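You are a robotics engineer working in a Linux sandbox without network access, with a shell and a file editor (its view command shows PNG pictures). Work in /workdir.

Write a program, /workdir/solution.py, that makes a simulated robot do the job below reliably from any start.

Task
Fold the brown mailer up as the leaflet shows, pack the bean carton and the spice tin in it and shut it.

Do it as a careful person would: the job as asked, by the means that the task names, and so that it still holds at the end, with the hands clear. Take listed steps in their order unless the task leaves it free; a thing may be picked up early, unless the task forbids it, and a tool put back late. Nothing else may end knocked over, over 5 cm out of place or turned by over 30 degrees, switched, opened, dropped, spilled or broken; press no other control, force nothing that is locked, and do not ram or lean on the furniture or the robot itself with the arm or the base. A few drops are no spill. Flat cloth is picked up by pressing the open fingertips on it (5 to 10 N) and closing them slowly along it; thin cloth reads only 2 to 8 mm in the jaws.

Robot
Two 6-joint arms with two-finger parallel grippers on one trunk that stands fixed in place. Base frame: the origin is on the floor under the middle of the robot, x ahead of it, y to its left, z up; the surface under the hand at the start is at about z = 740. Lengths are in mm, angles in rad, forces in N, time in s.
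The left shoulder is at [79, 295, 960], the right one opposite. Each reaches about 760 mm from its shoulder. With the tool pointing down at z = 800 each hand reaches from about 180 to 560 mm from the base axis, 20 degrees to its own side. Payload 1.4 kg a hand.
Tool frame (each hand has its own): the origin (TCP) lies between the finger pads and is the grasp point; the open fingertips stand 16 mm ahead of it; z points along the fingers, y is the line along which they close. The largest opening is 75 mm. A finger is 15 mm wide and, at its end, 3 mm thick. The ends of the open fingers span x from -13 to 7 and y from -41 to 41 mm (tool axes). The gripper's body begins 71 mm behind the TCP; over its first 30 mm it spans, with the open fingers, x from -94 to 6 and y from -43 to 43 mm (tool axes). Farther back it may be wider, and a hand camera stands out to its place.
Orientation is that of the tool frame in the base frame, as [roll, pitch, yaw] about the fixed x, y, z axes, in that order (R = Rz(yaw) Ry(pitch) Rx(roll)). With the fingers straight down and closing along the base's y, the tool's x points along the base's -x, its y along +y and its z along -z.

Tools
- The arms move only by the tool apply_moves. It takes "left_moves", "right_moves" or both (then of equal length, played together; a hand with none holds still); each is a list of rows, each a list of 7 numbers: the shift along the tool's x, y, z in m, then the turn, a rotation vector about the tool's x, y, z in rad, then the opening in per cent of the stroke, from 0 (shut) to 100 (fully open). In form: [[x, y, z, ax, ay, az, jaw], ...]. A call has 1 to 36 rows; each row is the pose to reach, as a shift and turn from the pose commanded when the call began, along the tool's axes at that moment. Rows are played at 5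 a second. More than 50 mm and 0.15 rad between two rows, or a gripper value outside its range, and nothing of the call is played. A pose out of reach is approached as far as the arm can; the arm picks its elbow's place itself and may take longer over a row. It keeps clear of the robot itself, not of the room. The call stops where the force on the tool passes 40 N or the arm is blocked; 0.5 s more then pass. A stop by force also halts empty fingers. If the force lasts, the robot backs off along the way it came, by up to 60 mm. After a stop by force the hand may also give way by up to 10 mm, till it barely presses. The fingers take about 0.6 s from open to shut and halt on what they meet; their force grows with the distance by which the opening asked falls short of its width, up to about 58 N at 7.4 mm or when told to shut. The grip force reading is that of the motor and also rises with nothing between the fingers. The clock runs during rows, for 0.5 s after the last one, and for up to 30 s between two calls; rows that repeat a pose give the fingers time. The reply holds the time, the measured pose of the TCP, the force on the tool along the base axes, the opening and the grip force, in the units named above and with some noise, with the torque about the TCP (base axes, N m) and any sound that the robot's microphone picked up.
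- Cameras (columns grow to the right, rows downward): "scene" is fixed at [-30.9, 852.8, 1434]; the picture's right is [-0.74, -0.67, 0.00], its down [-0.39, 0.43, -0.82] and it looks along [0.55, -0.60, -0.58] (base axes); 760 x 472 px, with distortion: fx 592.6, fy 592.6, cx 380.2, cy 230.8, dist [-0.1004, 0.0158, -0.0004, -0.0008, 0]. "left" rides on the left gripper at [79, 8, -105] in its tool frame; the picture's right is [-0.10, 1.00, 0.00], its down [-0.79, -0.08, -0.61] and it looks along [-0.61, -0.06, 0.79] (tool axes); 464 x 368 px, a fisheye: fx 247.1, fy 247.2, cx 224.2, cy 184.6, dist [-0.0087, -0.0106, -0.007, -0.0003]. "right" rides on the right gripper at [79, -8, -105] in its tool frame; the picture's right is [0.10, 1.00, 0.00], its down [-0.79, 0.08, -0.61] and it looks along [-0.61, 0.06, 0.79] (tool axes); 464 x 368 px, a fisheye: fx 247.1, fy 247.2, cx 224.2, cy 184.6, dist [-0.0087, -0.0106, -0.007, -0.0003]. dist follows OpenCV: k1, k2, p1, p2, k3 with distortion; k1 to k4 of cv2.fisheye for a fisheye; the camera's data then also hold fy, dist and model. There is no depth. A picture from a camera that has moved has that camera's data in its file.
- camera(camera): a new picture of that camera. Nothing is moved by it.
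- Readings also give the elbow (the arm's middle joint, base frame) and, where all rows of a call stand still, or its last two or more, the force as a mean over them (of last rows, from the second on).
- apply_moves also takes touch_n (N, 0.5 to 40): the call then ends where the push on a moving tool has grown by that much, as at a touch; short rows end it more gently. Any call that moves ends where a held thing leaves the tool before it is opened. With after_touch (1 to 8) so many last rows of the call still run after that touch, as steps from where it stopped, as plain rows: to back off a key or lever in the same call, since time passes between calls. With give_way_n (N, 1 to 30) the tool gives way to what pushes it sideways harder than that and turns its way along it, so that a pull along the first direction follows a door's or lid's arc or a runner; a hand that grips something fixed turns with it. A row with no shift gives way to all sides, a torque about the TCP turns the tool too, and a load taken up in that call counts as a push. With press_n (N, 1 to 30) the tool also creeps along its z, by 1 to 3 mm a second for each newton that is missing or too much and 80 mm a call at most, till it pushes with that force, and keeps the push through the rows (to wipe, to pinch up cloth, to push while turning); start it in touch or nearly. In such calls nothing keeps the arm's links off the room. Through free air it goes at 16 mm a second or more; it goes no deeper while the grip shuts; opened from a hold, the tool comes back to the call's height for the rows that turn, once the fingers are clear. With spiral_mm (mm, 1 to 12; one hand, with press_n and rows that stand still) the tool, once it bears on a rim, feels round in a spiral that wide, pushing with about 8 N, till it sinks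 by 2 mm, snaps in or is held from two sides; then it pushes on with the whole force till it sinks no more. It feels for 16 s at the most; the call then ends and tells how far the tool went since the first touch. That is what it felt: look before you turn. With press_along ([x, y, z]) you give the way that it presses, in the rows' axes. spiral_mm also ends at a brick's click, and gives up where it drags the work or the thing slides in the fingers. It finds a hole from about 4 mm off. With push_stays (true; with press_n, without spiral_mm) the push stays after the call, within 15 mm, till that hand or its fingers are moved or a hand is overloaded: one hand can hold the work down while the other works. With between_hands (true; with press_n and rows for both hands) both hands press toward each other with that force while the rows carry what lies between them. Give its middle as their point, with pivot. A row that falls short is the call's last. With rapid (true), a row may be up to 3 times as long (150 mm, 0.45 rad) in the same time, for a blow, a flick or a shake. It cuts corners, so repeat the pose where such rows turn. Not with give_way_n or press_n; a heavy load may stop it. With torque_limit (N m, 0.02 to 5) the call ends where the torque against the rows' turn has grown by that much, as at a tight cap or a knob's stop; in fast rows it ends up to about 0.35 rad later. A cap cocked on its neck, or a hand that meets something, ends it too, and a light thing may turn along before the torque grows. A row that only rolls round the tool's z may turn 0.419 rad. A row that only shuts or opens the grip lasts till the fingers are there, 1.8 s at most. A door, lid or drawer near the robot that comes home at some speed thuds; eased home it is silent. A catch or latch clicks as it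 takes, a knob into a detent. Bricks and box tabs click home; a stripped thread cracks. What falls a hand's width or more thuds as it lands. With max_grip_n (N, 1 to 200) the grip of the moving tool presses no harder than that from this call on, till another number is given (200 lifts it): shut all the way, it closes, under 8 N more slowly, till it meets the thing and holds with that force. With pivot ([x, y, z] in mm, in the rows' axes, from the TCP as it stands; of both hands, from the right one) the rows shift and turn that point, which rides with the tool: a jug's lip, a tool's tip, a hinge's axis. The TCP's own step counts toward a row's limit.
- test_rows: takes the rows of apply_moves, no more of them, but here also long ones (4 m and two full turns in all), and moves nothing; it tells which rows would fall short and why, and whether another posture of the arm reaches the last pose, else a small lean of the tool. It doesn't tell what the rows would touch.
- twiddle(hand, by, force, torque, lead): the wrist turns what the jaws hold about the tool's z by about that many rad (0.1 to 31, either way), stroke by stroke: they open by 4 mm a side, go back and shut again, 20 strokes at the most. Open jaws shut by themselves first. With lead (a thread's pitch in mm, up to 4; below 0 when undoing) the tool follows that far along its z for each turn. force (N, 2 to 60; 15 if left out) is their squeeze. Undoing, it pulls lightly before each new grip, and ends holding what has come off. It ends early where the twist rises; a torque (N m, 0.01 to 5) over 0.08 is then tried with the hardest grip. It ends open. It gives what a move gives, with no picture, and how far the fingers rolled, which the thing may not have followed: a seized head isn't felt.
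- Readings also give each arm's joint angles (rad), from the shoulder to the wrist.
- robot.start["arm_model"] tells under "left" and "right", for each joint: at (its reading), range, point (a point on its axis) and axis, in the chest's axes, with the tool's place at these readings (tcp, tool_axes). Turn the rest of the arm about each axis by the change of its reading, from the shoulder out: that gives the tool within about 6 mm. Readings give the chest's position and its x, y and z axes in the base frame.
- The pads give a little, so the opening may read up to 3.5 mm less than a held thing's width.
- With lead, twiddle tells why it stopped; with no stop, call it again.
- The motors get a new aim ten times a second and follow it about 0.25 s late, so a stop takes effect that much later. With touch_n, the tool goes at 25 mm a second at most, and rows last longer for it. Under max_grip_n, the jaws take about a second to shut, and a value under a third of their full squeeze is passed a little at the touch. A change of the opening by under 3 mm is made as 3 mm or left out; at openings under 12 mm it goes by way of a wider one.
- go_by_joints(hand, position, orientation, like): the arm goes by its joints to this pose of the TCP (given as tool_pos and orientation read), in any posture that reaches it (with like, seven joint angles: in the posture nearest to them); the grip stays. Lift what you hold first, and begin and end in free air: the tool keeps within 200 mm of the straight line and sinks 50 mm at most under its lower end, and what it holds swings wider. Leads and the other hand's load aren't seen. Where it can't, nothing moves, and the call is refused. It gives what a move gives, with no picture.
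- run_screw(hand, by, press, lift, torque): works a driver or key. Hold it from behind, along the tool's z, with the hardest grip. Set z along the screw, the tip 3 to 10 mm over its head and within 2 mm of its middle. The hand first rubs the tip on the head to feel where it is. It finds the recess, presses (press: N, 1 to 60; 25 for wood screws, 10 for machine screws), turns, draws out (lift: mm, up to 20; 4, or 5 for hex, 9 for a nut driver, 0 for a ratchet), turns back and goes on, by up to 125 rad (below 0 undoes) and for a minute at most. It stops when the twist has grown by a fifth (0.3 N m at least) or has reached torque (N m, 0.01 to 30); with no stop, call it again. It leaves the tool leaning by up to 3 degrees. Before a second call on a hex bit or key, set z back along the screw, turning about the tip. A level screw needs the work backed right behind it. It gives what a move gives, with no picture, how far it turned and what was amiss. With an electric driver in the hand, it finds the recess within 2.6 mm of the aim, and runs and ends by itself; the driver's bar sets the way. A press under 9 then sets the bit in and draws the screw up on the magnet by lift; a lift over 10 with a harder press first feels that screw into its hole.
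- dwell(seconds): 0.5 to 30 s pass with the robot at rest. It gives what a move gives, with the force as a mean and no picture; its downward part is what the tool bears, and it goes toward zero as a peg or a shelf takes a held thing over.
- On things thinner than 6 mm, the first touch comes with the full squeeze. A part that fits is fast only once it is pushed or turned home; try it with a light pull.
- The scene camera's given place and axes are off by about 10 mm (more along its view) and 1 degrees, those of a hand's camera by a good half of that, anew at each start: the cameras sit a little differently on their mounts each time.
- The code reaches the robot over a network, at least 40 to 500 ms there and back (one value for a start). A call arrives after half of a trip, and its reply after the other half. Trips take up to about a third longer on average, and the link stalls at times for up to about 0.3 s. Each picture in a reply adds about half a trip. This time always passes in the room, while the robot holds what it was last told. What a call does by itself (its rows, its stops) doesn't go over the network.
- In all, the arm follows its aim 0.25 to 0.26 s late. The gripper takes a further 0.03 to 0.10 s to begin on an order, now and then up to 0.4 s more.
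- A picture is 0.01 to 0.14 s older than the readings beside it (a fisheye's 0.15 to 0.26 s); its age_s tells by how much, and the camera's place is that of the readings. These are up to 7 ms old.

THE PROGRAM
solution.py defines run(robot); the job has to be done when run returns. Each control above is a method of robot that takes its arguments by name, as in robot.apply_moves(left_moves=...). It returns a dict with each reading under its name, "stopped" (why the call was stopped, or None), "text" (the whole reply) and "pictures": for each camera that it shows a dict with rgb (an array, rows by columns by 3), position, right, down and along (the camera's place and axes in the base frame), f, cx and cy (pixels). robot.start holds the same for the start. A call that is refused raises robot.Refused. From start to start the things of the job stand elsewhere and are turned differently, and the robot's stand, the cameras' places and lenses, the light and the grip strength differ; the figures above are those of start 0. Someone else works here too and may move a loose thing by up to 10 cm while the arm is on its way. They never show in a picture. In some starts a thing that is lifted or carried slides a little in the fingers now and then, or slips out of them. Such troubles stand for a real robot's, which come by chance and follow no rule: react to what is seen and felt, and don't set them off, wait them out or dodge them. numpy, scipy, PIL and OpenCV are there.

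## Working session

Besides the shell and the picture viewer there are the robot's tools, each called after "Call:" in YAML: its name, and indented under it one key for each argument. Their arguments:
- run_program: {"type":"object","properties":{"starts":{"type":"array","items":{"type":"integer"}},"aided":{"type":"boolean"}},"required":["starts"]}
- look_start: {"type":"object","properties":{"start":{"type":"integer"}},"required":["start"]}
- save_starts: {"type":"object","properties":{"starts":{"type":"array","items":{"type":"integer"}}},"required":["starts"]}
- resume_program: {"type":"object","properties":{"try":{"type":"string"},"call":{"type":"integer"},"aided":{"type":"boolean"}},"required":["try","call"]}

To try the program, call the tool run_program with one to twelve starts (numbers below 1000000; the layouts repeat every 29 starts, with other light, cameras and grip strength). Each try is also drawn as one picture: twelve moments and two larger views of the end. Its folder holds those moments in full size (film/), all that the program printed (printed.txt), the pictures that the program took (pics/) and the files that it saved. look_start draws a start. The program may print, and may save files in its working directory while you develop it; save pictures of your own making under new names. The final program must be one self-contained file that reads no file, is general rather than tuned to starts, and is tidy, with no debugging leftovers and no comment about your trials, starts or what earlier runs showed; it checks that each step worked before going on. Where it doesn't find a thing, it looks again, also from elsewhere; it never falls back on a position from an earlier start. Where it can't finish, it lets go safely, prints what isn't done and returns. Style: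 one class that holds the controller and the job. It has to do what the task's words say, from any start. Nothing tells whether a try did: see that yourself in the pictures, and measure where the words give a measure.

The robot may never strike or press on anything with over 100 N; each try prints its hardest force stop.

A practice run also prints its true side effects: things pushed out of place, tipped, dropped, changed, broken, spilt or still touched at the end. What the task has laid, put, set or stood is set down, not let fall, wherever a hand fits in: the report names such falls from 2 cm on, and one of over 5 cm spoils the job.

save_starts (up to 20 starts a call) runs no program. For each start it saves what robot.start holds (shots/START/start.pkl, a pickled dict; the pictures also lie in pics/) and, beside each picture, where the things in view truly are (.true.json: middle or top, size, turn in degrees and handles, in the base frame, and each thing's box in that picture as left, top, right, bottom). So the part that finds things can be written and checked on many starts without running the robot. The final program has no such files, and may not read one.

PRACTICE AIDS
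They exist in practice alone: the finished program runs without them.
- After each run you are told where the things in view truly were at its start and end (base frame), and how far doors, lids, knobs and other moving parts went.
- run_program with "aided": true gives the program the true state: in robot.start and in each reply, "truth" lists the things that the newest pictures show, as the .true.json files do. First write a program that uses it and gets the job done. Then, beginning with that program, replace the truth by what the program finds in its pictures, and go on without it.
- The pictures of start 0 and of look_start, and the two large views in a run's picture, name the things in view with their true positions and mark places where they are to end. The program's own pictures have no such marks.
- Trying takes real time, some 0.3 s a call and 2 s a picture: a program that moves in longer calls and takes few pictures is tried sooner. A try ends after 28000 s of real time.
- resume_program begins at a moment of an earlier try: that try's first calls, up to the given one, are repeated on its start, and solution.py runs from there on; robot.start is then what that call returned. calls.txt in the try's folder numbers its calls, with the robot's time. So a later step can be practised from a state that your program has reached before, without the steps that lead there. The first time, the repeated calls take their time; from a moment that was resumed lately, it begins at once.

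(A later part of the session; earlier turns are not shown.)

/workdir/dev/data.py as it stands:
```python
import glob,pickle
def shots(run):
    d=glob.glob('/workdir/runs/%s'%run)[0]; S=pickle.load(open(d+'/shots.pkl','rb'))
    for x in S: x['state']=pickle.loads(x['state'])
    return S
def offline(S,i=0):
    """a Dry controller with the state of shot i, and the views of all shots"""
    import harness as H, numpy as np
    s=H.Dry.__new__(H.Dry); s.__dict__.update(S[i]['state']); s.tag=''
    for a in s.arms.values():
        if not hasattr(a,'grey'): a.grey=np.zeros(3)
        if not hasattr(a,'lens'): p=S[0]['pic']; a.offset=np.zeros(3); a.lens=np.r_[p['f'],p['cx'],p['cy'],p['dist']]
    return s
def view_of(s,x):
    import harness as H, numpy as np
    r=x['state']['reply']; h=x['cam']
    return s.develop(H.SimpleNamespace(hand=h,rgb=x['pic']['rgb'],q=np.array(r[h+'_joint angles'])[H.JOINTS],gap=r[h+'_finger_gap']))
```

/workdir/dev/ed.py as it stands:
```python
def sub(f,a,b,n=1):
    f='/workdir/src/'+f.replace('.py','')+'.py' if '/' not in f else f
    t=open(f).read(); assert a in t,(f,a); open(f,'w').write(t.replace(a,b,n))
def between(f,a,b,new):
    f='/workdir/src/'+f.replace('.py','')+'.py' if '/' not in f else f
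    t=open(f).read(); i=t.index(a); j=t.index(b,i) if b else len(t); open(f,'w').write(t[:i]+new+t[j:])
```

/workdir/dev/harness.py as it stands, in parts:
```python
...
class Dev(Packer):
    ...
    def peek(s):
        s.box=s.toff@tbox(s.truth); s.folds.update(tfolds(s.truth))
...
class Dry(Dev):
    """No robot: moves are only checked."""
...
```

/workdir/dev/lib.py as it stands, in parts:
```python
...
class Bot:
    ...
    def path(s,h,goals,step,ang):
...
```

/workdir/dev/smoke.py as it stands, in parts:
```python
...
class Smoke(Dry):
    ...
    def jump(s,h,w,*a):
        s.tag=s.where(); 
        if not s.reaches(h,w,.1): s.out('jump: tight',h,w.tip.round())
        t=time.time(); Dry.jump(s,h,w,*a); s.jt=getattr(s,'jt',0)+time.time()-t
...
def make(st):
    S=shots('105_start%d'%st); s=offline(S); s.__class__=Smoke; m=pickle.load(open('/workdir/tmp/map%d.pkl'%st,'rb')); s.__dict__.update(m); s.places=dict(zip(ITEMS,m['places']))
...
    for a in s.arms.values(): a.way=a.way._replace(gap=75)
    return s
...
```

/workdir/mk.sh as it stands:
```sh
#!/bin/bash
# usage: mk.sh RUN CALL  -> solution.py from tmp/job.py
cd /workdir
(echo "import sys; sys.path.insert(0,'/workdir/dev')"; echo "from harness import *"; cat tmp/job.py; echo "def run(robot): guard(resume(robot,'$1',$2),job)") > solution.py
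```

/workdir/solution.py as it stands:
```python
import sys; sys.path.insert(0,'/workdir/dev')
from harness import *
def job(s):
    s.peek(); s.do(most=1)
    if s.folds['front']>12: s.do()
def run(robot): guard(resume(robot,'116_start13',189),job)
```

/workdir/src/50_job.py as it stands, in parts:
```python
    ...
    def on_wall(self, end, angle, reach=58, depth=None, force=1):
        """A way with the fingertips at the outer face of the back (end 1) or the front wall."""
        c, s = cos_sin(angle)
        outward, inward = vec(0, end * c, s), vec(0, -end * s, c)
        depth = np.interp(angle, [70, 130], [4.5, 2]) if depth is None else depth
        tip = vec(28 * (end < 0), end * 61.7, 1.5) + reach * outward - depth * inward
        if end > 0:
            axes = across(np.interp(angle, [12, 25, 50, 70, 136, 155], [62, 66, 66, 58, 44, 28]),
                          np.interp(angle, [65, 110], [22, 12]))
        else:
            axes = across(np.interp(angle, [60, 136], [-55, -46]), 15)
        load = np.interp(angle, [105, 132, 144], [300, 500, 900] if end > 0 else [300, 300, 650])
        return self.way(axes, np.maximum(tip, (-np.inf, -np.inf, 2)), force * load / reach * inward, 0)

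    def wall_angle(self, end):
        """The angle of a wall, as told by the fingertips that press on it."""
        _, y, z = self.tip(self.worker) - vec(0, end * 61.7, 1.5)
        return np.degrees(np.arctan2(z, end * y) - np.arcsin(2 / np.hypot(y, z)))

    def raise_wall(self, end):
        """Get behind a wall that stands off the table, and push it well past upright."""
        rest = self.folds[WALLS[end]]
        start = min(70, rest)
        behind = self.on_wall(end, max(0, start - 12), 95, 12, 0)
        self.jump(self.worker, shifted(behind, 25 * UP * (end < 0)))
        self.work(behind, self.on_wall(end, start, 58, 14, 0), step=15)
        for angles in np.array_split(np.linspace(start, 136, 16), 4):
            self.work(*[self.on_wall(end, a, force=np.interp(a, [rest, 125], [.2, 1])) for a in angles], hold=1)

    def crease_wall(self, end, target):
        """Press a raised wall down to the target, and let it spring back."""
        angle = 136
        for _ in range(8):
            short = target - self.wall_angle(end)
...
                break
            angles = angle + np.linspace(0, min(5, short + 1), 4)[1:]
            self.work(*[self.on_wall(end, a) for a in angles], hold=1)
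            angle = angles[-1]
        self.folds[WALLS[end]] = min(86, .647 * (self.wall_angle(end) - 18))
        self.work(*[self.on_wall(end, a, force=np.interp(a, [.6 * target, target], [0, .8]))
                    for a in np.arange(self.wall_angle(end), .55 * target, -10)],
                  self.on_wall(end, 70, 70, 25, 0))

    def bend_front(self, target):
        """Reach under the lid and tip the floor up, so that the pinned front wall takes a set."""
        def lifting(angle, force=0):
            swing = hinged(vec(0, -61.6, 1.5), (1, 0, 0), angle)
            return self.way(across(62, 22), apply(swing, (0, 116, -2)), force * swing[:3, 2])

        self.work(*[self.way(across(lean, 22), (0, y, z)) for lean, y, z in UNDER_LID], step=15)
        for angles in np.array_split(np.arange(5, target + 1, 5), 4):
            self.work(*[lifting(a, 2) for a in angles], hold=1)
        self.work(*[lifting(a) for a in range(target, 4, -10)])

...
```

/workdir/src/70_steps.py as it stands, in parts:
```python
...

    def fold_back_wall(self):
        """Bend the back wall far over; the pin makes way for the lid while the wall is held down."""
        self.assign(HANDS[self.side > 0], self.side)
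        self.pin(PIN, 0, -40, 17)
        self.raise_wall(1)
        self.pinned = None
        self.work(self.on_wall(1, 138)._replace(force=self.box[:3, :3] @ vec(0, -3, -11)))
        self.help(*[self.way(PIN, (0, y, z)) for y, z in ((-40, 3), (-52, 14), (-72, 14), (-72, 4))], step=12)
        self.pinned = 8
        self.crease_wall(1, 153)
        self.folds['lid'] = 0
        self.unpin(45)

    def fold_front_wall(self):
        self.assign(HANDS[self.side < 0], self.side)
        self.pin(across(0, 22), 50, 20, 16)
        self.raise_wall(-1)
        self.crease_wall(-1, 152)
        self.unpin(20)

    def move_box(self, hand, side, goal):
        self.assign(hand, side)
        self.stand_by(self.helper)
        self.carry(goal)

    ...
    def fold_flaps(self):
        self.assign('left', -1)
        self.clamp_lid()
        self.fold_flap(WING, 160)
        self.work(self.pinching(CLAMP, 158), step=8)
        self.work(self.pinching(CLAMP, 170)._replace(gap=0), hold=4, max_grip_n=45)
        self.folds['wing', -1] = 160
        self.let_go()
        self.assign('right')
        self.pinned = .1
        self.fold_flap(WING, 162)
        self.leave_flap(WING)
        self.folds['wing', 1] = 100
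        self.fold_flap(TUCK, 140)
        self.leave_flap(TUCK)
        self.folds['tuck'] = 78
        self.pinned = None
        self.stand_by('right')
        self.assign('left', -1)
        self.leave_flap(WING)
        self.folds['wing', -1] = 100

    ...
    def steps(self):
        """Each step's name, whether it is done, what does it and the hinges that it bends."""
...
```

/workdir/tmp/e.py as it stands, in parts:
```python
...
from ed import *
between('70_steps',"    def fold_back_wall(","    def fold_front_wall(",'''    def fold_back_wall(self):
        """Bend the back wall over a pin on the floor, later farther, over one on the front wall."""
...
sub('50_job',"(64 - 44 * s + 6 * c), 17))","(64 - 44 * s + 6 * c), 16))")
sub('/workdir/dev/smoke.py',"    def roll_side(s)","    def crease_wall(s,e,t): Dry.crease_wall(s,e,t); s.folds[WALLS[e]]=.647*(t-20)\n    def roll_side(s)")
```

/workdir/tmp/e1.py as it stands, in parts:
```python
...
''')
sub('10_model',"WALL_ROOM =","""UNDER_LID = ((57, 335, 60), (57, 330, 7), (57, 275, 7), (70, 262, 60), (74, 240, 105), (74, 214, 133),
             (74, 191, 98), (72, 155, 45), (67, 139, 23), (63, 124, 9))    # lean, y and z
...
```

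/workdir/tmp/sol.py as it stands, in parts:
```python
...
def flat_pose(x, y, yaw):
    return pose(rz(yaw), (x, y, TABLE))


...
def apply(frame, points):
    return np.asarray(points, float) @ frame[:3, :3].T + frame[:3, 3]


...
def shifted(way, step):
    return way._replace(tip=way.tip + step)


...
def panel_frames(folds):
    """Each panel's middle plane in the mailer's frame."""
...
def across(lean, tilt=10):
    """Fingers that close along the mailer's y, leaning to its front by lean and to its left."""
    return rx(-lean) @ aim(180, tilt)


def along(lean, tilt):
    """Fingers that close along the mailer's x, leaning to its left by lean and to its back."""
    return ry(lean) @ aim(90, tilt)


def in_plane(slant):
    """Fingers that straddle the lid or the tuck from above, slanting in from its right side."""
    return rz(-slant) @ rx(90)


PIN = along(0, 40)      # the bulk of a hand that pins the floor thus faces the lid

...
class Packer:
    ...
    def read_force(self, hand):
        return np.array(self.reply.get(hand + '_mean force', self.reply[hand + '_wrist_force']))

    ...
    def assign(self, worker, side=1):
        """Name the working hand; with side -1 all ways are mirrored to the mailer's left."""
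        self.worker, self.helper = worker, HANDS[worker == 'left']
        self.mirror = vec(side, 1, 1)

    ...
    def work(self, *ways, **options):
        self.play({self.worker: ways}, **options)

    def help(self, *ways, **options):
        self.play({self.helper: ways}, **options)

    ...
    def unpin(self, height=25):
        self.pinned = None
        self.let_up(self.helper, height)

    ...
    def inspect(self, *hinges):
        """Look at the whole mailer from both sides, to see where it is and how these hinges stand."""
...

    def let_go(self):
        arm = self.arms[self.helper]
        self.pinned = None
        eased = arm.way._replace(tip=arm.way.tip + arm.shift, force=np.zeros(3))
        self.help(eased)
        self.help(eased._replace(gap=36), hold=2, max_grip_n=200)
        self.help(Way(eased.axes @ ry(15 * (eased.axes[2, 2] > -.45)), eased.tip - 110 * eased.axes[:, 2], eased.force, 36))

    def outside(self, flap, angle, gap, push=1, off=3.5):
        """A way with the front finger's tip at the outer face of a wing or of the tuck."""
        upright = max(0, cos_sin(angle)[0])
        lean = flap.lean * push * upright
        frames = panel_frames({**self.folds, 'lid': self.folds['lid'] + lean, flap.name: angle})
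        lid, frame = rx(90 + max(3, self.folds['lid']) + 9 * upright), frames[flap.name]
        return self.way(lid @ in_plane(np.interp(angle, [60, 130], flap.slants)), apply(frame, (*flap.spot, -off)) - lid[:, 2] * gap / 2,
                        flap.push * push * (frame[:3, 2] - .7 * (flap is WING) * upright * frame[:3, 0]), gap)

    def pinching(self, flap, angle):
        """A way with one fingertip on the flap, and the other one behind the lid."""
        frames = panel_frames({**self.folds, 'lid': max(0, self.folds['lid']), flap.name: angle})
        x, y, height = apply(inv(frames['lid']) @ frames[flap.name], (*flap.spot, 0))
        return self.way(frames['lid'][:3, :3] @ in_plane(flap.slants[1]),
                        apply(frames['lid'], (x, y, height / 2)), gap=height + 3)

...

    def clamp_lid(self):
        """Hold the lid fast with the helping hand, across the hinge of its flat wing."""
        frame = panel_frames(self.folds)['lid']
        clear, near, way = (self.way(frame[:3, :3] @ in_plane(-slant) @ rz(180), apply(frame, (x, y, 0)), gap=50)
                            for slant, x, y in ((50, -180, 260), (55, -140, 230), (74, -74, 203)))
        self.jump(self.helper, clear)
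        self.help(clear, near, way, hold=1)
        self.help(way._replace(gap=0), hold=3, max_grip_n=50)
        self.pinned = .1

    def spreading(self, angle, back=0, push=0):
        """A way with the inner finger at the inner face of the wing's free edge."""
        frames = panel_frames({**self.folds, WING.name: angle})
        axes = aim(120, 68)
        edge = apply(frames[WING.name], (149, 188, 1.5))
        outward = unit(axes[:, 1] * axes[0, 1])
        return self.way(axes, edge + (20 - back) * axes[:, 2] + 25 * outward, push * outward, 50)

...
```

Call:
resume_program:
  try: "116_start13"
  call: 189
  aided: true

```text
start 13: the program ran to its end; ended at 910 s after 281 calls; force stops 0; side effects: none; picture: runs/122_start13/film.png
truly, at the start (base frame, mm): brown mailer middle [454.0, -59.0, 741.0], turned 146.0 degrees; bean carton middle [461.0, 280.0, 751.0], turned 44.0 degrees; brown mailer inside top [451.0, -63.0, 743.0], turned 146.0 degrees; spice tin middle [470.0, -418.0, 749.0], turned -92.0 degrees; brown mailer right inner wall middle [278.0, 58.0, 741.0], turned to 0.0 degrees (shut 90.0, open 0.0); brown mailer right wall top middle [308.0, 38.0, 741.0], turned to 0.0 degrees (shut 90.0, open 0.0); brown mailer right outer wall middle [339.0, 17.0, 741.0], turned to -0.0 degrees (shut 90.0, open 0.0); brown mailer right back ear middle [295.0, -67.0, 741.0], turned to 0.0 degrees (shut 90.0, open 0.0); brown mailer right front ear middle [400.0, 90.0, 741.0], turned to -0.0 degrees (shut 90.0, open 0.0); brown mailer right lid wing middle [250.0, -152.0, 741.0], turned to 0.0 degrees (shut 90.0, open 0.0); brown mailer tuck flap middle [298.0, -292.0, 741.0], turned to -0.0 degrees (shut 90.0, open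 0.0); brown mailer back wall middle [400.0, -139.0, 741.0], turned to -0.0 degrees (shut 90.0, open 0.0); brown mailer front wall middle [507.0, 20.0, 741.0], turned to 0.0 degrees (shut 90.0, open 0.0); brown mailer lid middle [348.0, -217.0, 741.0], turned to -0.0 degrees (shut 90.0, open 0.0); brown mailer left lid wing middle [446.0, -283.0, 741.0], turned to 0.0 degrees (shut 90.0, open 0.0); brown mailer left outer wall middle [568.0, -136.0, 741.0], turned to 0.0 degrees (shut 90.0, open 0.0)
truly, at the end (base frame, mm): brown mailer middle [434.0, -2.0, 741.0], turned -89.0 degrees; bean carton middle [446.0, 19.0, 764.0], turned -91.0 degrees; brown mailer inside top [438.0, -2.0, 743.0], turned -89.0 degrees; spice tin middle [440.0, -59.0, 752.0], turned 180.0 degrees; brown mailer right lid wing middle [509.0, -118.0, 869.0], turned to -0.0 degrees (shut 90.0, open 0.0); brown mailer left lid wing middle [504.0, 117.0, 869.0], turned to 1.0 degrees (shut 90.0, open 0.0); brown mailer tuck flap middle [522.0, 0.0, 957.0], turned to -0.7 degrees (shut 90.0, open 0.0); brown mailer right wall top middle [436.0, -102.0, 810.0], turned to 80.2 degrees (shut 90.0, open 0.0); brown mailer left wall top middle [432.0, 98.0, 810.0], turned to 83.3 degrees (shut 90.0, open 0.0); brown mailer lid middle [506.0, -1.0, 869.0], turned to -9.4 degrees (shut 90.0, open 0.0); brown mailer left outer wall middle [432.0, 101.0, 776.0], turned to 89.6 degrees (shut 90.0, open 0.0); brown mailer left inner wall middle [432.0, 94.0, 777.0], turned to 96.1 degrees (shut 90.0, open 0.0); brown mailer right inner wall middle [436.0, -99.0, 777.0], turned to 99.1 degrees (shut 90.0, open 0.0); brown mailer right outer wall middle [436.0, -106.0, 776.0], turned to 89.7 degrees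 (shut 90.0, open 0.0); brown mailer left back ear middle [466.0, 99.0, 774.0], turned to 89.5 degrees (shut 90.0, open 0.0); brown mailer front wall middle [372.0, -3.0, 775.0], turned to 89.0 degrees (shut 90.0, open 0.0)
truly, parts that move: brown mailer right inner wall turns from 90 (shut) to 0 (open) degrees: 0 at the start, 0 to 109.7 on the way, 99.1 at the end; brown mailer right wall top turns from 90 (shut) to 0 (open) degrees: 0 at the start, 0 to 99.5 on the way, 80.2 at the end; brown mailer right outer wall turns from 90 (shut) to 0 (open) degrees: -0 at the start, -0 to 90.4 on the way, 89.7 at the end; brown mailer right back ear turns from 90 (shut) to 0 (open) degrees: 0 at the start, -45.3 to 162.1 on the way, 89.6 at the end; brown mailer right front ear turns from 90 (shut) to 0 (open) degrees: -0 at the start, -52.1 to 150.6 on the way, 89.5 at the end; brown mailer right lid wing turns from 90 (shut) to 0 (open) degrees: 0 at the start, 0 to 0 on the way, -0 at the end; brown mailer tuck flap turns from 90 (shut) to 0 (open) degrees: -0 at the start, -1.4 to 1.3 on the way, -0.7 at the end; brown mailer back wall turns from 90 (shut) to 0 (open) degrees: -0 at the start, -0 to 151.8 on the way, 89.5 at the end
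SNAG a pose is out of reach
[('fold_flaps', 1542), ('clamp_lid', 1375), ('jump', 80), ('jump', 807), ('find_path', 771)]
[470] end | 434 -2 741 -89 innerR=99 topR=80 outerR=90 bearR=90 fearR=90 back=90 front=89 lid=-9 outerL=90 bearL=90 topL=83 innerL=96 fearL=90
4:219 5:244 6:257 7:280 8:303 9:327 10:361 11:385 13:415 14:442 15:470
```

```bash
cd /workdir; cut -c1-170 runs/122*/trace.txt | grep -v '| $' | grep -v '   land'; cat dev/env.py
```

```text
== 3 raise the back wall [189]
[197] pin:857 l(3 -43 -0.1) F(0 -0 15) | 410 -52 741 -180 
[201] raise_wall:1161 r(2 100 46.5) F(-2 1 -4) | back=52
[202] raise_wall:1161 r(1 74 59.6) F(0 3 -3) | back=80
[203] raise_wall:1161 r(2 47 55.7) F(2 4 4) | back=106 lid=18
[204] raise_wall:1161 r(3 21 41.6) F(2 8 10) | bearR=-2 back=136 lid=-27 bearL=-2
[205] fold_back_wall:1478 r(3 22 38.6) F(0 5 12) | bearR=-5 lid=-29 bearL=-5
[206] fold_back_wall:1479 l(1 -69 5.6) F(1 -1 3) | 410 -51 741 -180 back=139 lid=-16
  [207] ['the left forearm leant on something, up to 5 N']
[207] crease_wall:1171 r(4 15 40.1) F(-0 4 5) | 410 -46 741 179 bearR=-6 lid=-18 bearL=-6
     ! l body-lid 3@[ 3 -72  4.] l wrist-tuck 2@[ 3 -72  4.]
[208] crease_wall:1171 r(4 10 37.7) F(1 5 12) | 409 -41 741 180 bearR=-10 lid=-22 bearL=-10
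     ! l body-lid 4@[ 4 -67  4.]
[209] crease_wall:1171 r(4 7 33.9) F(1 8 16) | bearR=-19 back=144 lid=-29 bearL=-19
[210] crease_wall:1171 r(5 5 31.1) F(3 9 20) | bearR=-29 back=148 lid=-36 bearL=-29
[211] crease_wall:1171 r(5 3 27.0) F(2 7 19) | bearR=-45 back=152 lid=-42 bearL=-45
[212] crease_wall:1174 r(-1 109 56.1) F(0 0 1) | 409 -41 742 179 bearR=-22 back=85 lid=-10 bearL=-22
[213] unpin:866 l(2 -70 50.6) F(0 0 -1) | 409 -40 741 179 
     ! l near-robot 171@[ 94 -160 270.]
== 4 raise the front wall [219]
     ! r near-robot 162@[ 65 85 337.]
[229] raise_wall:1161 l(30 -111 34.2) F(-2 0 -4) | front=37
[230] raise_wall:1161 l(29 -85 54.1) F(1 -4 -3) | front=66
[231] raise_wall:1161 l(30 -50 57.0) F(3 -5 3) | front=101
[232] raise_wall:1161 l(32 -22 42.6) F(1 -3 4) | front=133
[233] crease_wall:1171 l(32 -19 36.8) F(1 -4 8) | fearR=-8 front=139 fearL=-8
[234] crease_wall:1171 l(32 -16 33.9) F(1 -5 10) | fearR=-18 front=143 fearL=-18
[235] crease_wall:1171 l(33 -13 29.7) F(2 -9 13) | fearR=-30 front=148 fearL=-30
[236] crease_wall:1171 l(32 -11 25.8) F(3 -6 11) | fearR=-52 front=154 fearL=-52
[237] crease_wall:1174 l(26 -110 56.6) F(-2 0 -1) | fearR=-25 front=88 fearL=-25
== 5 turn the mailer [244]
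[248] carry:1195 r(24 -62 39.4) F(2 2 1) g2.5/19 | 410 -40 742 179 
[249] carry:1202 r(34 -16 43.4) F(2 2 1) g2.5/19 | 435 2 745 -90 tilt 2 
     ! r cam-wingR -9@[ 49 -29 42.] r cam-lid -18@[ 45 -23 42.]
[250] carry:1204 r(24 -64 38.8) F(1 -1 1) g35.6/0 | 436 3 741 -90 back=83
== 6 fold the ears in [257]
[267] fold_ear:1216 r(133 116 13.6) F(2 -3 1) | bearR=-28
[268] fold_ear:1217 r(60 47 11.1) F(1 -4 2) | bearR=162 back=78
[269] fold_ear:1218 r(208 10 70.4) F(-1 0 -1) | bearR=89
[272] fold_ear:1217 r(64 -38 15.0) F(1 2 -2) | fearR=151 front=84
[273] fold_ear:1218 r(205 -6 71.9) F(-0 0 -2) | fearR=83
== 7 fold the ears in [280]
     ! r body-fearR 3@[ 44 -13  2.]
[290] fold_ear:1216 l(136 115 13.1) F(3 1 1) | back=80 bearL=-30
[291] fold_ear:1217 l(58 47 12.0) F(2 -3 2) | back=78 bearL=160
[292] fold_ear:1218 l(207 12 70.8) F(0 -1 -1) | bearL=88
[295] fold_ear:1217 l(66 -38 15.3) F(1 3 -3) | fearL=152
[296] fold_ear:1218 l(207 -7 69.3) F(-1 -0 -1) | fearL=83
== 8 lift a side wall [303]
[319] pry:1128 l(200 -10 90.1) F(3 1 -2) | outerL=21 topL=29 innerL=16
[320] pry:1130 l(255 -11 93.6) F(-1 2 -1) | outerL=4 topL=10 innerL=2
== 9 roll a side wall [327]
[334] pin:857 r(-45 -11 0.5) F(-1 -2 15) | 437 3 741 -90 
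     ! r body-fearR 4@[ 43 -13  2.]
[337] roll_side:1239 l(221 -13 4.9) F(1 1 -2) | outerL=6
[338] roll_side:1240 l(121 -13 85.1) F(1 1 2) g58.0/0 | outerL=78 topL=21 innerL=9 fearL=87
[339] roll_side:1241 l(88 -13 70.0) F(-0 -1 2) g55.2/1 | outerL=90 bearL=94 topL=57 innerL=15 fearL=90
[340] roll_side:1242 l(86 -11 56.0) F(1 -2 4) g49.3/0 | front=82 bearL=98 topL=60 innerL=54 fearL=98
[341] roll_side:1243 l(89 -7 26.6) F(-0 -2 8) g36.0/3 | bearL=89 topL=50 innerL=100 fearL=89
[342] roll_side:1244 l(91 -7 25.8) F(-1 1 -0) g26.7/15 | back=79 topL=47 innerL=111
[343] roll_side:1246 l(95 -6 26.4) F(-4 1 1) g21.4/16 | topL=49 innerL=115
[344] roll_side:1247 l(98 -6 25.8) F(0 -2 -2) g15.2/5 | back=81 topL=53 innerL=118
  [345] ['stopped in row 1 (left hand): the held thing left the tool; the commanded pose is now the measured one']
[346] roll_side:1248 l(99 14 16.3) F(-1 -2 2) g14.9/1 | innerL=121
[347] roll_side:1249 l(101 23 20.8) F(-1 -2 1) g9.3/6 | 438 3 741 -91 topL=58
     ! l body-topL 4@[-101  21  18.] l body-innerL 4@[-101  21  18.]
[349] roll_side:1251 l(101 25 17.0) F(4 -12 24) g9.3/5 | topL=64 innerL=116
     ! l body-topL -0@[-101  21  13.] l body-innerL 1@[-101  21  15.] l body-fearL 3@[-101  21  13.] l body-outerL 3@[-101  21  13.]
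[350] roll_side:1251 l(101 27 16.3) F(4 -15 31) g9.3/6 | 439 2 741 -91 back=83 topL=69 innerL=111
     ! l body-fearL -1@[-101  21  9.] l body-outerL 2@[-101  21  11.] l body-topL -1@[-101  21  11.]
[351] roll_side:1251 l(101 28 13.2) F(3 -15 31) g9.3/6 | 440 2 741 -92 topL=76 innerL=104
     ! l body-outerL 1@[-102  20  7.]
  [352] ['heard: click, click']
[352] roll_side:1251 l(101 30 11.4) F(5 -15 33) g9.6/7 | 441 2 741 -92 front=84 topL=83 innerL=97
[353] roll_side:1254 l(103 25 19.5) F(-0 1 -2) g35.6/0 | 441 1 741 -92 back=87 front=88
== 10 lift a side wall [361]
[377] pry:1128 r(199 -12 87.0) F(1 -0 -1) | innerR=15 topR=34 outerR=18
[378] pry:1130 r(253 -12 93.7) F(-1 3 -0) | innerR=1 topR=11
[380] inspect:984 l(-101 -83 271.4) F(-0 -1 -1) | outerR=2
== 11 roll a side wall [385]
[396] roll_side:1240 r(124 -13 83.0) F(1 1 2) g57.7/0 | innerR=9 topR=24 outerR=76 fearR=88
[397] roll_side:1241 r(89 -14 66.2) F(0 -0 1) g54.9/1 | innerR=14 topR=66 outerR=87
[398] roll_side:1242 r(87 -14 53.3) F(0 -2 4) g49.0/0 | topR=100 outerR=90 fearR=90
[399] roll_side:1243 r(95 -14 18.3) F(-2 -1 3) g35.3/1 | innerR=60
[400] roll_side:1244 r(95 -12 21.3) F(-0 -0 -0) g17.7/14 | innerR=96 topR=74
[401] roll_side:1246 r(101 -12 20.9) F(-3 2 -3) g8.7/34 | innerR=110 topR=70
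[403] roll_side:1248 r(103 15 16.5) F(-0 -1 1) g14.6/0 | 442 1 741 -92 
  [404] ['stopped in row 3 (right hand): the held thing left the tool; the commanded pose is now the measured one']
[405] roll_side:1249 r(100 22 20.3) F(1 -1 -1) g9.9/3 | innerR=107 topR=73
  [406] ['heard: click, click']
[406] roll_side:1251 r(101 23 17.8) F(2 -5 9) g9.9/4 | innerR=100 topR=80
[408] roll_side:1255 r(95 -2 110.9) F(0 0 -1) g35.6/0 | back=89
== 13 pack the spice tin [415]
[433] stow:1322 r(58 7 16.4) F(1 -2 4) g49.6/17 | 442 0 741 -91 front=89
[435] stow:1324 r(58 8 13.5) F(-0 -0 -0) g57.4/0 | 441 -2 741 -91 
[436] stow:1325 r(46 -41 124.8) F(0 1 -2) g57.7/0 | 440 -3 741 -90 
== 14 pack the bean carton [442]
[463] stow:1324 l(-24 19 16.4) F(0 1 1) g62.6/0 | 439 -3 741 -90 
[464] stow:1325 l(-24 -42 118.9) F(2 3 0) g62.6/0 | 434 -2 741 -89 
== 15 fold the flaps of the lid [470]
SNAG a pose is out of reach
[470] end | 434 -2 741 -89 innerR=99 topR=80 outerR=90 bearR=90 fearR=90 back=90 front=89 lid=-9 outerL=90 bearL=90 topL=83 innerL=96 fearL=90
"""env.py STAGE 'xs' 'ys' 'yaws' : reach envelope"""
import sys; sys.path.insert(0,'/workdir/dev')
from smoke import *
import traceback
def state(s,i):
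    f=s.folds
    if i>2: f['back']=81
    if i>3: f['front']=80
    if i>5: f.update({(e,k):84 for e in('front ear','back ear') for k in(1,-1)})
    if i>7: f.update({(e,k):90 for e in('outer','ridge','inner','front ear','back ear') for k in(1,-1)},front=89,back=89,lid=6)
    if i>11: f.update({'tuck':78,('wing',1):90,('wing',-1):90})
def trial(base,i,x,y,yaw,clear=False):
    s=copy.copy(base); s.arms=copy.deepcopy(base.arms); s.folds=dict(base.folds); s.tight={}; s.places=dict(base.places); s.said=set()
    s.box=flat_pose(x,y,yaw); s.side=1 if yaw<-90 else -1; s.bench=BENCH; state(s,i); s.clear=clear
    if not clear: s.out=lambda *a,**k:0
    for h in HANDS: s.stand_by(h)
    if i==3: s.inspect(); s.tight={}
    try: s.steps()[i][1](); o=''
    except Snag as e: o='SNAG '+' '.join('%s:%d'%(t.name,t.lineno) for t in traceback.extract_tb(e.__traceback__)[1:] if t.name not in('play','work','help','command','jump'))
    return o+' '+' '.join('%s %s %d;'%(*k,v) for k,v in s.tight.items())
def nominal():
    b=make(15)
    for a in b.arms.values(): a.shift=a.offset=np.zeros(3)
    return b
if __name__=='__main__':
    b=nominal()
    for i in eval(sys.argv[1]):
        for p in eval(sys.argv[2]): print(i,p,trial(b,i,*p,clear=len(sys.argv)>3))
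```

```bash
cd /workdir; python3 - <<'E'
import sys; sys.path.insert(0,'dev')
from ed import *
between('70_steps',"    def fold_back_wall(self):","    def move_box(",'''    def fold_back_wall(self):
        """Bend the back wall far over; the pin makes way for the lid while the wall is held down."""
        self.assign(HANDS[self.side > 0], self.side)
        self.pin(PIN, 0, -40, 17)
        self.raise_wall(1)
        push, self.pinned = self.pinned, None
        retreat = [self.way(PIN, (0, y, z)) for y, z in ((-42, 3), (-54, 14), (-98, 14))]
        self.help(*retreat, step=12)
        self.crease_wall(1)
        self.help(*retreat[::-1], retreat[0]._replace(force=-push * UP), step=12)
        self.pinned = push
        self.release_wall(1)
        self.folds['lid'] = 0
        self.unpin(45)

    def fold_front_wall(self):
        self.assign(HANDS[self.side < 0], self.side)
        self.pin(across(0, 22), 50, 20, 16)
        self.raise_wall(-1)
        self.crease_wall(-1)
        self.release_wall(-1)
        self.unpin(20)

''')
between('50_job',"    def raise_wall(self, end):","    def bend_front(",'''    def raise_wall(self, end):
        """Get behind a wall that stands off the table, and push it well past upright."""
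        rest = self.folds[WALLS[end]]
        start = min(70, rest)
        behind = self.on_wall(end, max(0, start - 12), 95, 12, 0)
        self.jump(self.worker, shifted(behind, 25 * UP * (end < 0)))
        self.work(behind, self.on_wall(end, start, 58, 14, 0), step=15)
        for angles in np.array_split(np.linspace(start, OVER, 16), 4):
            self.work(*[self.on_wall(end, a, force=np.interp(a, [rest, 125], [.2, 1])) for a in angles], hold=1)

    def crease_wall(self, end, target=153):
        """Press a raised wall down to the target, so that it will spring back to upright."""
        angle = OVER
        for _ in range(8):
            short = target - self.wall_angle(end)
            if short < 1.5 or norm(self.read_force(self.worker)) > 26:
                break
            angles = angle + np.linspace(0, min(5, short + 1), 4)[1:]
            self.work(*[self.on_wall(end, a) for a in angles], hold=1)
            angle = angles[-1]
        self.folds[WALLS[end]] = min(86, .647 * (self.wall_angle(end) - 18))
        self.work(self.on_wall(end, OVER), step=6)

    def release_wall(self, end):
        self.work(*[self.on_wall(end, a, force=np.interp(a, [90, 150], [0, .8])) for a in range(130, 80, -10)],
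                  self.on_wall(end, 70, 70, 25, 0))

''')
sub('50_job','''        load = np.interp(angle, [105, 132, 144], [300, 500, 900] if end > 0 else [300, 300, 650])
        return self.way(axes, np.maximum(tip, (-np.inf, -np.inf, 2)), force * load / reach * inward, 0)''','''        load = np.interp(angle, [105, 132, 144], [300, 500, 900] if end > 0 else [300, 300, 650])
        drag = np.interp(angle, [128, OVER, 152], [0, .45, .15]) * (end > 0)
        return self.way(axes, np.maximum(tip, (-np.inf, -np.inf, 2)),
                        force * load / reach * (inward - drag * outward), 0)''')
sub('10_model',"PIN = along(0, 40) ","OVER = 138              # from this angle on, the finger that bends a wall also holds the floor down\nPIN = along(0, 40) ")
E
cat dev/smoke.py
```

```text
"""dry run of the whole job: smoke.py MAP [from to] ; checks reach, limits and clearances"""
import sys,time; sys.path.insert(0,'/workdir/dev')
from harness import *
from data import *
class Smoke(Dry):
    quiet=False
    def view(s,h): s.n+=2
    def locate(s,item,views): return s.places[item]
    def holds(s,item): return True
    def track(s,views,hinges): pass
    def crease_wall(s,e,t): Dry.crease_wall(s,e,t); s.folds[WALLS[e]]=.647*(t-20)
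    def roll_side(s): Dry.roll_side(s); s.clicks+=2
    def start_lid(s): Dry.start_lid(s); s.folds['lid']=7
    def out(s,*a,**k):
        if not a[0].startswith('=='): print(s.tag,*a)
    def read_gap(s,h): return s.arms[h].way.gap
    def read_joints(s,h): return s.arms[h].q-s.arms[h].bias
    def status(s,tag='',*a,**k): s.tag=tag
    def jump(s,h,w,*a):
        s.tag=s.where(); 
        if not s.reaches(h,w,.1): s.out('jump: tight',h,w.tip.round())
        t=time.time(); Dry.jump(s,h,w,*a); s.jt=getattr(s,'jt',0)+time.time()-t
    def command(s,arm,way):
        r=Dry.command(s,arm,way)
        m=np.abs(arm.limits.T-arm.q).min(0); tr=((WRIST[:,:3]-TIP)@way.axes[0]+way.tip[0]-WRIST[:,3]).min()
        k=s.where2()
        if m.min()<.1: s.tight[k,'J%d'%(m.argmin()+1)]=min(s.tight.get((k,'J%d'%(m.argmin()+1)),99),round(np.degrees(m.min())))
        if tr<174: s.tight[k,'trunk']=min(s.tight.get((k,'trunk'),999),round(tr))
        return r
    def where2(s):
        f=sys._getframe(2)
        while f.f_code.co_name in('play','work','help','jump','land','bear_down','let_up','command'): f=f.f_back
        return '%s:%d'%(f.f_code.co_name,f.f_lineno)
def make(st):
    S=shots('105_start%d'%st); s=offline(S); s.__class__=Smoke; m=pickle.load(open('/workdir/tmp/map%d.pkl'%st,'rb')); s.__dict__.update(m); s.places=dict(zip(ITEMS,m['places']))
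    s.tabs=dict.fromkeys(SIDES,0); s.packed=set(); s.rec=[]; s.tight={}; s.clear=False; s.shots=[{}]
    for a in s.arms.values(): a.way=a.way._replace(gap=75)
    return s
if __name__=='__main__':
  for st in sys.argv[1:]:
    if st=='c': continue
    s=make(int(st)); s.clear='c' in sys.argv
    s.choose_places()
    try: s.do()
    except Snag as e:
        import traceback; print(st,s.stage,'SNAG',e,[(x.name,x.lineno) for x in traceback.extract_tb(e.__traceback__)][2:-3])
    print(st,'calls',s.n,'jump time %.0f'%s.jt,' '.join('%s %s %d;'%(*k,v) for k,v in s.tight.items()))
```

```bash
cd /workdir; python3 - <<'E'
import sys; sys.path.insert(0,'dev')
from ed import *
sub('/workdir/dev/smoke.py',"def crease_wall(s,e,t): Dry.crease_wall(s,e,t); s.folds[WALLS[e]]=.647*(t-20)","def crease_wall(s,e,t=153): Dry.crease_wall(s,e,t); s.folds[WALLS[e]]=85")
E
cat > dev/env.py <<'E'
"""env.py 'stages' 'poses (x,y,yaw,lid)' [c]: reach envelope"""
import sys; sys.path.insert(0,'/workdir/dev')
from smoke import *
import traceback
def state(s,i,lid):
    f=s.folds; f['lid']=lid
    if i>2: f.update(back=32,front=20)
    if i>3: f['back']=83
    if i>4: f['front']=85
    if i>7: f.update({(e,k):84 for e in('front ear','back ear') for k in(1,-1)})
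    if i>11: f.update({(e,k):90 for e in('outer','ridge','inner','front ear','back ear') for k in(1,-1)},front=89,back=89)
    if i>15: f.update({'tuck':78,('wing',1):90,('wing',-1):90})
def trial(base,i,x,y,yaw,lid=0,clear=False):
    s=copy.copy(base); s.arms=copy.deepcopy(base.arms); s.folds=dict(base.folds); s.tight={}; s.places=dict(base.places); s.said=set()
    s.box=flat_pose(x,y,yaw); s.side=1 if yaw<-90 else -1; s.bench=BENCH; s.station=s.box; state(s,i,lid); s.clear=clear
    if not clear: s.out=lambda *a,**k:0
    s.inspect(); s.tight={}
    try: s.steps()[i][2](); o=''
    except Snag as e: o='SNAG '+' '.join('%s:%d'%(t.name,t.lineno) for t in traceback.extract_tb(e.__traceback__)[1:] if t.name not in('play','work','help','command','jump'))
    return o+' '+' '.join('%s %s %d;'%(*k,v) for k,v in s.tight.items())
def nominal():
    b=make(15)
    for a in b.arms.values(): a.shift=a.offset=np.zeros(3)
    return b
if __name__=='__main__':
    b=nominal()
    for i in eval(sys.argv[1]):
        for p in eval(sys.argv[2]): print(i,p,trial(b,i,*p,clear=len(sys.argv)>3))
E
cd tmp; time python3 ../dev/env.py '[15]' '[(x,0,-90,l) for l in (-12,-6,0,8) for x in (400,415,430,445)]'
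```

```text
15 (400, 0, -90, -12) SNAG fold_flaps:1550 clamp_lid:1380 find_path:772 
15 (415, 0, -90, -12) SNAG fold_flaps:1550 clamp_lid:1380 find_path:772 
15 (430, 0, -90, -12) SNAG fold_flaps:1550 clamp_lid:1380 find_path:772 
15 (445, 0, -90, -12) SNAG fold_flaps:1550 clamp_lid:1380 find_path:772 
15 (400, 0, -90, -6)  clamp_lid:1380 J4 5; clamp_lid:1381 J4 5;
15 (415, 0, -90, -6)  clamp_lid:1380 J4 2; clamp_lid:1381 J4 2;
15 (430, 0, -90, -6) SNAG fold_flaps:1550 clamp_lid:1380 find_path:772 
15 (445, 0, -90, -6) SNAG fold_flaps:1550 clamp_lid:1380 find_path:772 
15 (400, 0, -90, 0)  
15 (415, 0, -90, 0)  
15 (430, 0, -90, 0)  
15 (445, 0, -90, 0)  
15 (400, 0, -90, 8)  
15 (415, 0, -90, 8)  
15 (430, 0, -90, 8)  
15 (445, 0, -90, 8)  
real	0m9.670s
user	0m9.659s
sys	0m0.109s
```

```bash
cd /workdir; python3 - <<'E'
import sys; sys.path.insert(0,'dev')
from ed import *
between('60_close',"        frame = panel_frames(self.folds)['lid']\n        clear, near","        self.jump(self.helper, clear)",'''        frame, upright = panel_frames(self.folds)['lid'], rx(90 + max(3, self.folds['lid']))
        clear, near, way = (
            self.way(axes @ in_plane(-slant) @ rz(180), apply(frame, (x, y, 0)), gap=50) for axes, slant, x, y
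            in ((upright, 50, -180, 260), (upright, 55, -140, 230), (frame[:3, :3], 74, -74, 203)))
''')
sub('60_close',"frames = panel_frames({**self.folds, 'lid': max(0, self.folds['lid']), flap.name: angle})","frames = panel_frames({**self.folds, flap.name: angle})")
E
cd tmp; time python3 ../dev/env.py '[15,16,17]' '[(x,0,-90,l) for l in (-14,-10,-6) for x in (400,415,435)]'
```

```text
15 (400, 0, -90, -14) SNAG fold_flaps:1556 let_go:1340 let_go:1340 J4 5;
15 (415, 0, -90, -14) SNAG fold_flaps:1556 let_go:1340 let_go:1340 J4 0;
15 (435, 0, -90, -14) SNAG fold_flaps:1556 let_go:1340 let_go:1340 J4 5;
15 (400, 0, -90, -10)  let_go:1340 J4 4;
15 (415, 0, -90, -10) SNAG fold_flaps:1556 let_go:1340 
15 (435, 0, -90, -10) SNAG fold_flaps:1556 let_go:1340 let_go:1340 J4 3;
15 (400, 0, -90, -6)  
15 (415, 0, -90, -6)  
15 (435, 0, -90, -6)  let_go:1340 J4 3;
16 (400, 0, -90, -14)  
16 (415, 0, -90, -14)  
16 (435, 0, -90, -14)  
16 (400, 0, -90, -10)  
16 (415, 0, -90, -10)  
16 (435, 0, -90, -10)  
16 (400, 0, -90, -6)  
16 (415, 0, -90, -6)  
16 (435, 0, -90, -6)  
17 (400, 0, -90, -14)  
17 (415, 0, -90, -14)  
17 (435, 0, -90, -14)  
17 (400, 0, -90, -10)  
17 (415, 0, -90, -10)  
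17 (435, 0, -90, -10)  
17 (400, 0, -90, -6)  
17 (415, 0, -90, -6)  
17 (435, 0, -90, -6)  
real	0m10.225s
user	0m10.292s
sys	0m0.108s
```

```bash
cd /workdir; python3 - <<'E'
import sys; sys.path.insert(0,'dev')
from ed import *
between('60_close',"    def let_go(self):","    def outside(","")
between('60_close',"    def clamp_lid(self):","    def spreading(",'''    def to_lid(self):
        """The ways by which the helping hand comes to straddle the lid, over its flat wing."""
        frame, upright = panel_frames(self.folds)['lid'], rx(90 + max(3, self.folds['lid']))
        return [self.way(axes @ in_plane(-slant) @ rz(180), apply(frame, (x, y, 0)), gap=50)
                for axes, slant, x, y in ((upright, 50, -180, 260), (upright, 55, -140, 230),
                                          (frame[:3, :3], 74, -74, 203))]

    def clamp_lid(self):
        ways = self.to_lid()
        self.jump(self.helper, ways[0])
        self.help(*ways, hold=1)
        self.help(ways[-1]._replace(gap=0), hold=3, max_grip_n=50)
        self.pinned = .1

    def unclamp_lid(self):
        ways, self.pinned = self.to_lid(), None
        self.help(ways[-1]._replace(gap=0))
        self.help(ways[-1], hold=2, max_grip_n=200)
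        self.help(*ways[::-1])

''')
sub('70_steps',"self.let_go()","self.unclamp_lid()")
E
cd tmp; time python3 ../dev/env.py '[15]' '[(x,y,w,l) for l in (-14,-6,8) for x in (405,440) for y,w in ((0,-90),(15,-84),(-15,-96))]'; python3 ../dev/env.py '[15,16,17]' '[(430,0,-90,-6)]' c; cat > job.py <<'E'
def job(s):
    s.peek(); s.do()
E
cd ..; ./mk.sh 122_start13 470
```

```text
15 (405, 0, -90, -14)  
15 (405, 15, -84, -14) SNAG fold_flaps:1563 fold_flap:1359 
15 (405, -15, -96, -14)  
15 (440, 0, -90, -14) SNAG fold_flaps:1563 fold_flap:1359 
15 (440, 15, -84, -14) SNAG fold_flaps:1552 clamp_lid:1376 find_path:772 
15 (440, -15, -96, -14)  
15 (405, 0, -90, -6)  
15 (405, 15, -84, -6)  
15 (405, -15, -96, -6)  
15 (440, 0, -90, -6)  
15 (440, 15, -84, -6) SNAG fold_flaps:1563 fold_flap:1353 find_path:772 clamp_lid:1376 J4 1; clamp_lid:1377 J4 1; unclamp_lid:1385 J4 1; fold_flap:1353 J4 5;
15 (440, -15, -96, -6)  
15 (405, 0, -90, 8)  
15 (405, 15, -84, 8)  
15 (405, -15, -96, 8)  
15 (440, 0, -90, 8)  
15 (440, 15, -84, 8)  
15 (440, -15, -96, 8)  
fold_flap:1356      ! l body-wingL 4@[-74 62 127.]
fold_flap:1359      ! l body-wingL -1@[-68 56 124.]
fold_flaps:1554      ! l body-wingL -0@[-59 64 125.]
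fold_flaps:1555      ! l body-wingL 3@[-70 69 134.]
fold_flap:1356      ! r body-wingR 4@[ 74 62 127.]
fold_flap:1359      ! r body-wingR -1@[ 68 56 124.]
leave_flap:1363      ! r body-wingR 1@[ 61 62 124.]
fold_flap:1356      ! r body-tuck 3@[ 30 64 175.]
fold_flap:1359      ! r body-tuck -1@[ 30 60 168.]
fold_flap:1359      ! r body-tuck 1@[ 30 57 157.]
fold_flap:1359      ! r mot-tuck 3@[ 30 58 155.]
15 (430, 0, -90, -6)  
16 (430, 0, -90, -6)  
17 (430, 0, -90, -6)  
real	0m15.548s
user	0m15.666s
sys	0m0.036s
```

Call:
resume_program:
  try: "122_start13"
  call: 470
  aided: true

```text
start 13: the program ran to its end; ended at 1287 s after 184 calls; force stops 0; side effects: none; picture: runs/123_start13/film.png
truly, at the start (base frame, mm): brown mailer middle [454.0, -59.0, 741.0], turned 146.0 degrees; bean carton middle [461.0, 280.0, 751.0], turned 44.0 degrees; brown mailer inside top [451.0, -63.0, 743.0], turned 146.0 degrees; spice tin middle [470.0, -418.0, 749.0], turned -92.0 degrees; brown mailer right inner wall middle [278.0, 58.0, 741.0], turned to 0.0 degrees (shut 90.0, open 0.0); brown mailer right wall top middle [308.0, 38.0, 741.0], turned to 0.0 degrees (shut 90.0, open 0.0); brown mailer right outer wall middle [339.0, 17.0, 741.0], turned to -0.0 degrees (shut 90.0, open 0.0); brown mailer right back ear middle [295.0, -67.0, 741.0], turned to 0.0 degrees (shut 90.0, open 0.0); brown mailer right front ear middle [400.0, 90.0, 741.0], turned to -0.0 degrees (shut 90.0, open 0.0); brown mailer right lid wing middle [250.0, -152.0, 741.0], turned to 0.0 degrees (shut 90.0, open 0.0); brown mailer tuck flap middle [298.0, -292.0, 741.0], turned to -0.0 degrees (shut 90.0, open 0.0); brown mailer back wall middle [400.0,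 -139.0, 741.0], turned to -0.0 degrees (shut 90.0, open 0.0); brown mailer front wall middle [507.0, 20.0, 741.0], turned to 0.0 degrees (shut 90.0, open 0.0); brown mailer lid middle [348.0, -217.0, 741.0], turned to -0.0 degrees (shut 90.0, open 0.0); brown mailer left lid wing middle [446.0, -283.0, 741.0], turned to 0.0 degrees (shut 90.0, open 0.0); brown mailer left outer wall middle [568.0, -136.0, 741.0], turned to 0.0 degrees (shut 90.0, open 0.0)
truly, at the end (base frame, mm): brown mailer middle [432.0, 10.0, 741.0], turned -84.0 degrees; bean carton middle [443.0, 23.0, 754.0], turned -83.0 degrees; brown mailer inside top [436.0, 11.0, 743.0], turned -84.0 degrees; spice tin middle [443.0, -58.0, 752.0], turned -174.0 degrees; brown mailer left lid wing middle [472.0, 101.0, 874.0], turned to 103.6 degrees (shut 90.0, open 0.0); brown mailer right lid wing middle [490.0, -70.0, 874.0], turned to 103.4 degrees (shut 90.0, open 0.0); brown mailer tuck flap middle [504.0, 18.0, 955.0], turned to 34.4 degrees (shut 90.0, open 0.0); brown mailer left wall top middle [422.0, 110.0, 810.0], turned to 82.8 degrees (shut 90.0, open 0.0); brown mailer right wall top middle [443.0, -89.0, 810.0], turned to 80.4 degrees (shut 90.0, open 0.0); brown mailer left outer wall middle [422.0, 113.0, 776.0], turned to 89.6 degrees (shut 90.0, open 0.0); brown mailer left inner wall middle [422.0, 106.0, 777.0], turned to 96.5 degrees (shut 90.0, open 0.0); brown mailer lid middle [505.0, 18.0, 868.0], turned to -10.4 degrees (shut 90.0, open 0.0); brown mailer right outer wall middle [443.0, -93.0, 776.0], turned to 89.7 degrees (shut 90.0, open 0.0); brown mailer right inner wall middle [442.0, -86.0, 777.0], turned to 98.9 degrees (shut 90.0, open 0.0); brown mailer front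 wall middle [371.0, 4.0, 775.0], turned to 89.5 degrees (shut 90.0, open 0.0); brown mailer back wall middle [494.0, 17.0, 776.0], turned to 89.8 degrees (shut 90.0, open 0.0)
truly, parts that move: brown mailer right inner wall turns from 90 (shut) to 0 (open) degrees: 0 at the start, 0 to 109.7 on the way, 98.9 at the end; brown mailer right wall top turns from 90 (shut) to 0 (open) degrees: 0 at the start, 0 to 99.5 on the way, 80.4 at the end; brown mailer right outer wall turns from 90 (shut) to 0 (open) degrees: -0 at the start, -0 to 90.4 on the way, 89.7 at the end; brown mailer right back ear turns from 90 (shut) to 0 (open) degrees: 0 at the start, -45.3 to 162.1 on the way, 89.6 at the end; brown mailer right front ear turns from 90 (shut) to 0 (open) degrees: -0 at the start, -52.1 to 150.6 on the way, 89.6 at the end; brown mailer right lid wing turns from 90 (shut) to 0 (open) degrees: 0 at the start, -1.4 to 172 on the way, 103.4 at the end; brown mailer tuck flap turns from 90 (shut) to 0 (open) degrees: -0 at the start, -1.4 to 70.8 on the way, 34.4 at the end; brown mailer back wall turns from 90 (shut) to 0 (open) degrees: -0 at the start, -0 to 151.8 on the way, 89.8 at the end
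SNAG again and again: fold the flaps of the lid
[]
[654] end | 432 10 741 -84 innerR=99 topR=80 outerR=90 bearR=90 fearR=90 wingR=103 tuck=34 back=90 front=90 lid=-10 wingL=104 outerL=90 bearL=90 topL=83 innerL=96 fearL=90
15:470 12:527 15:540 15:597
```

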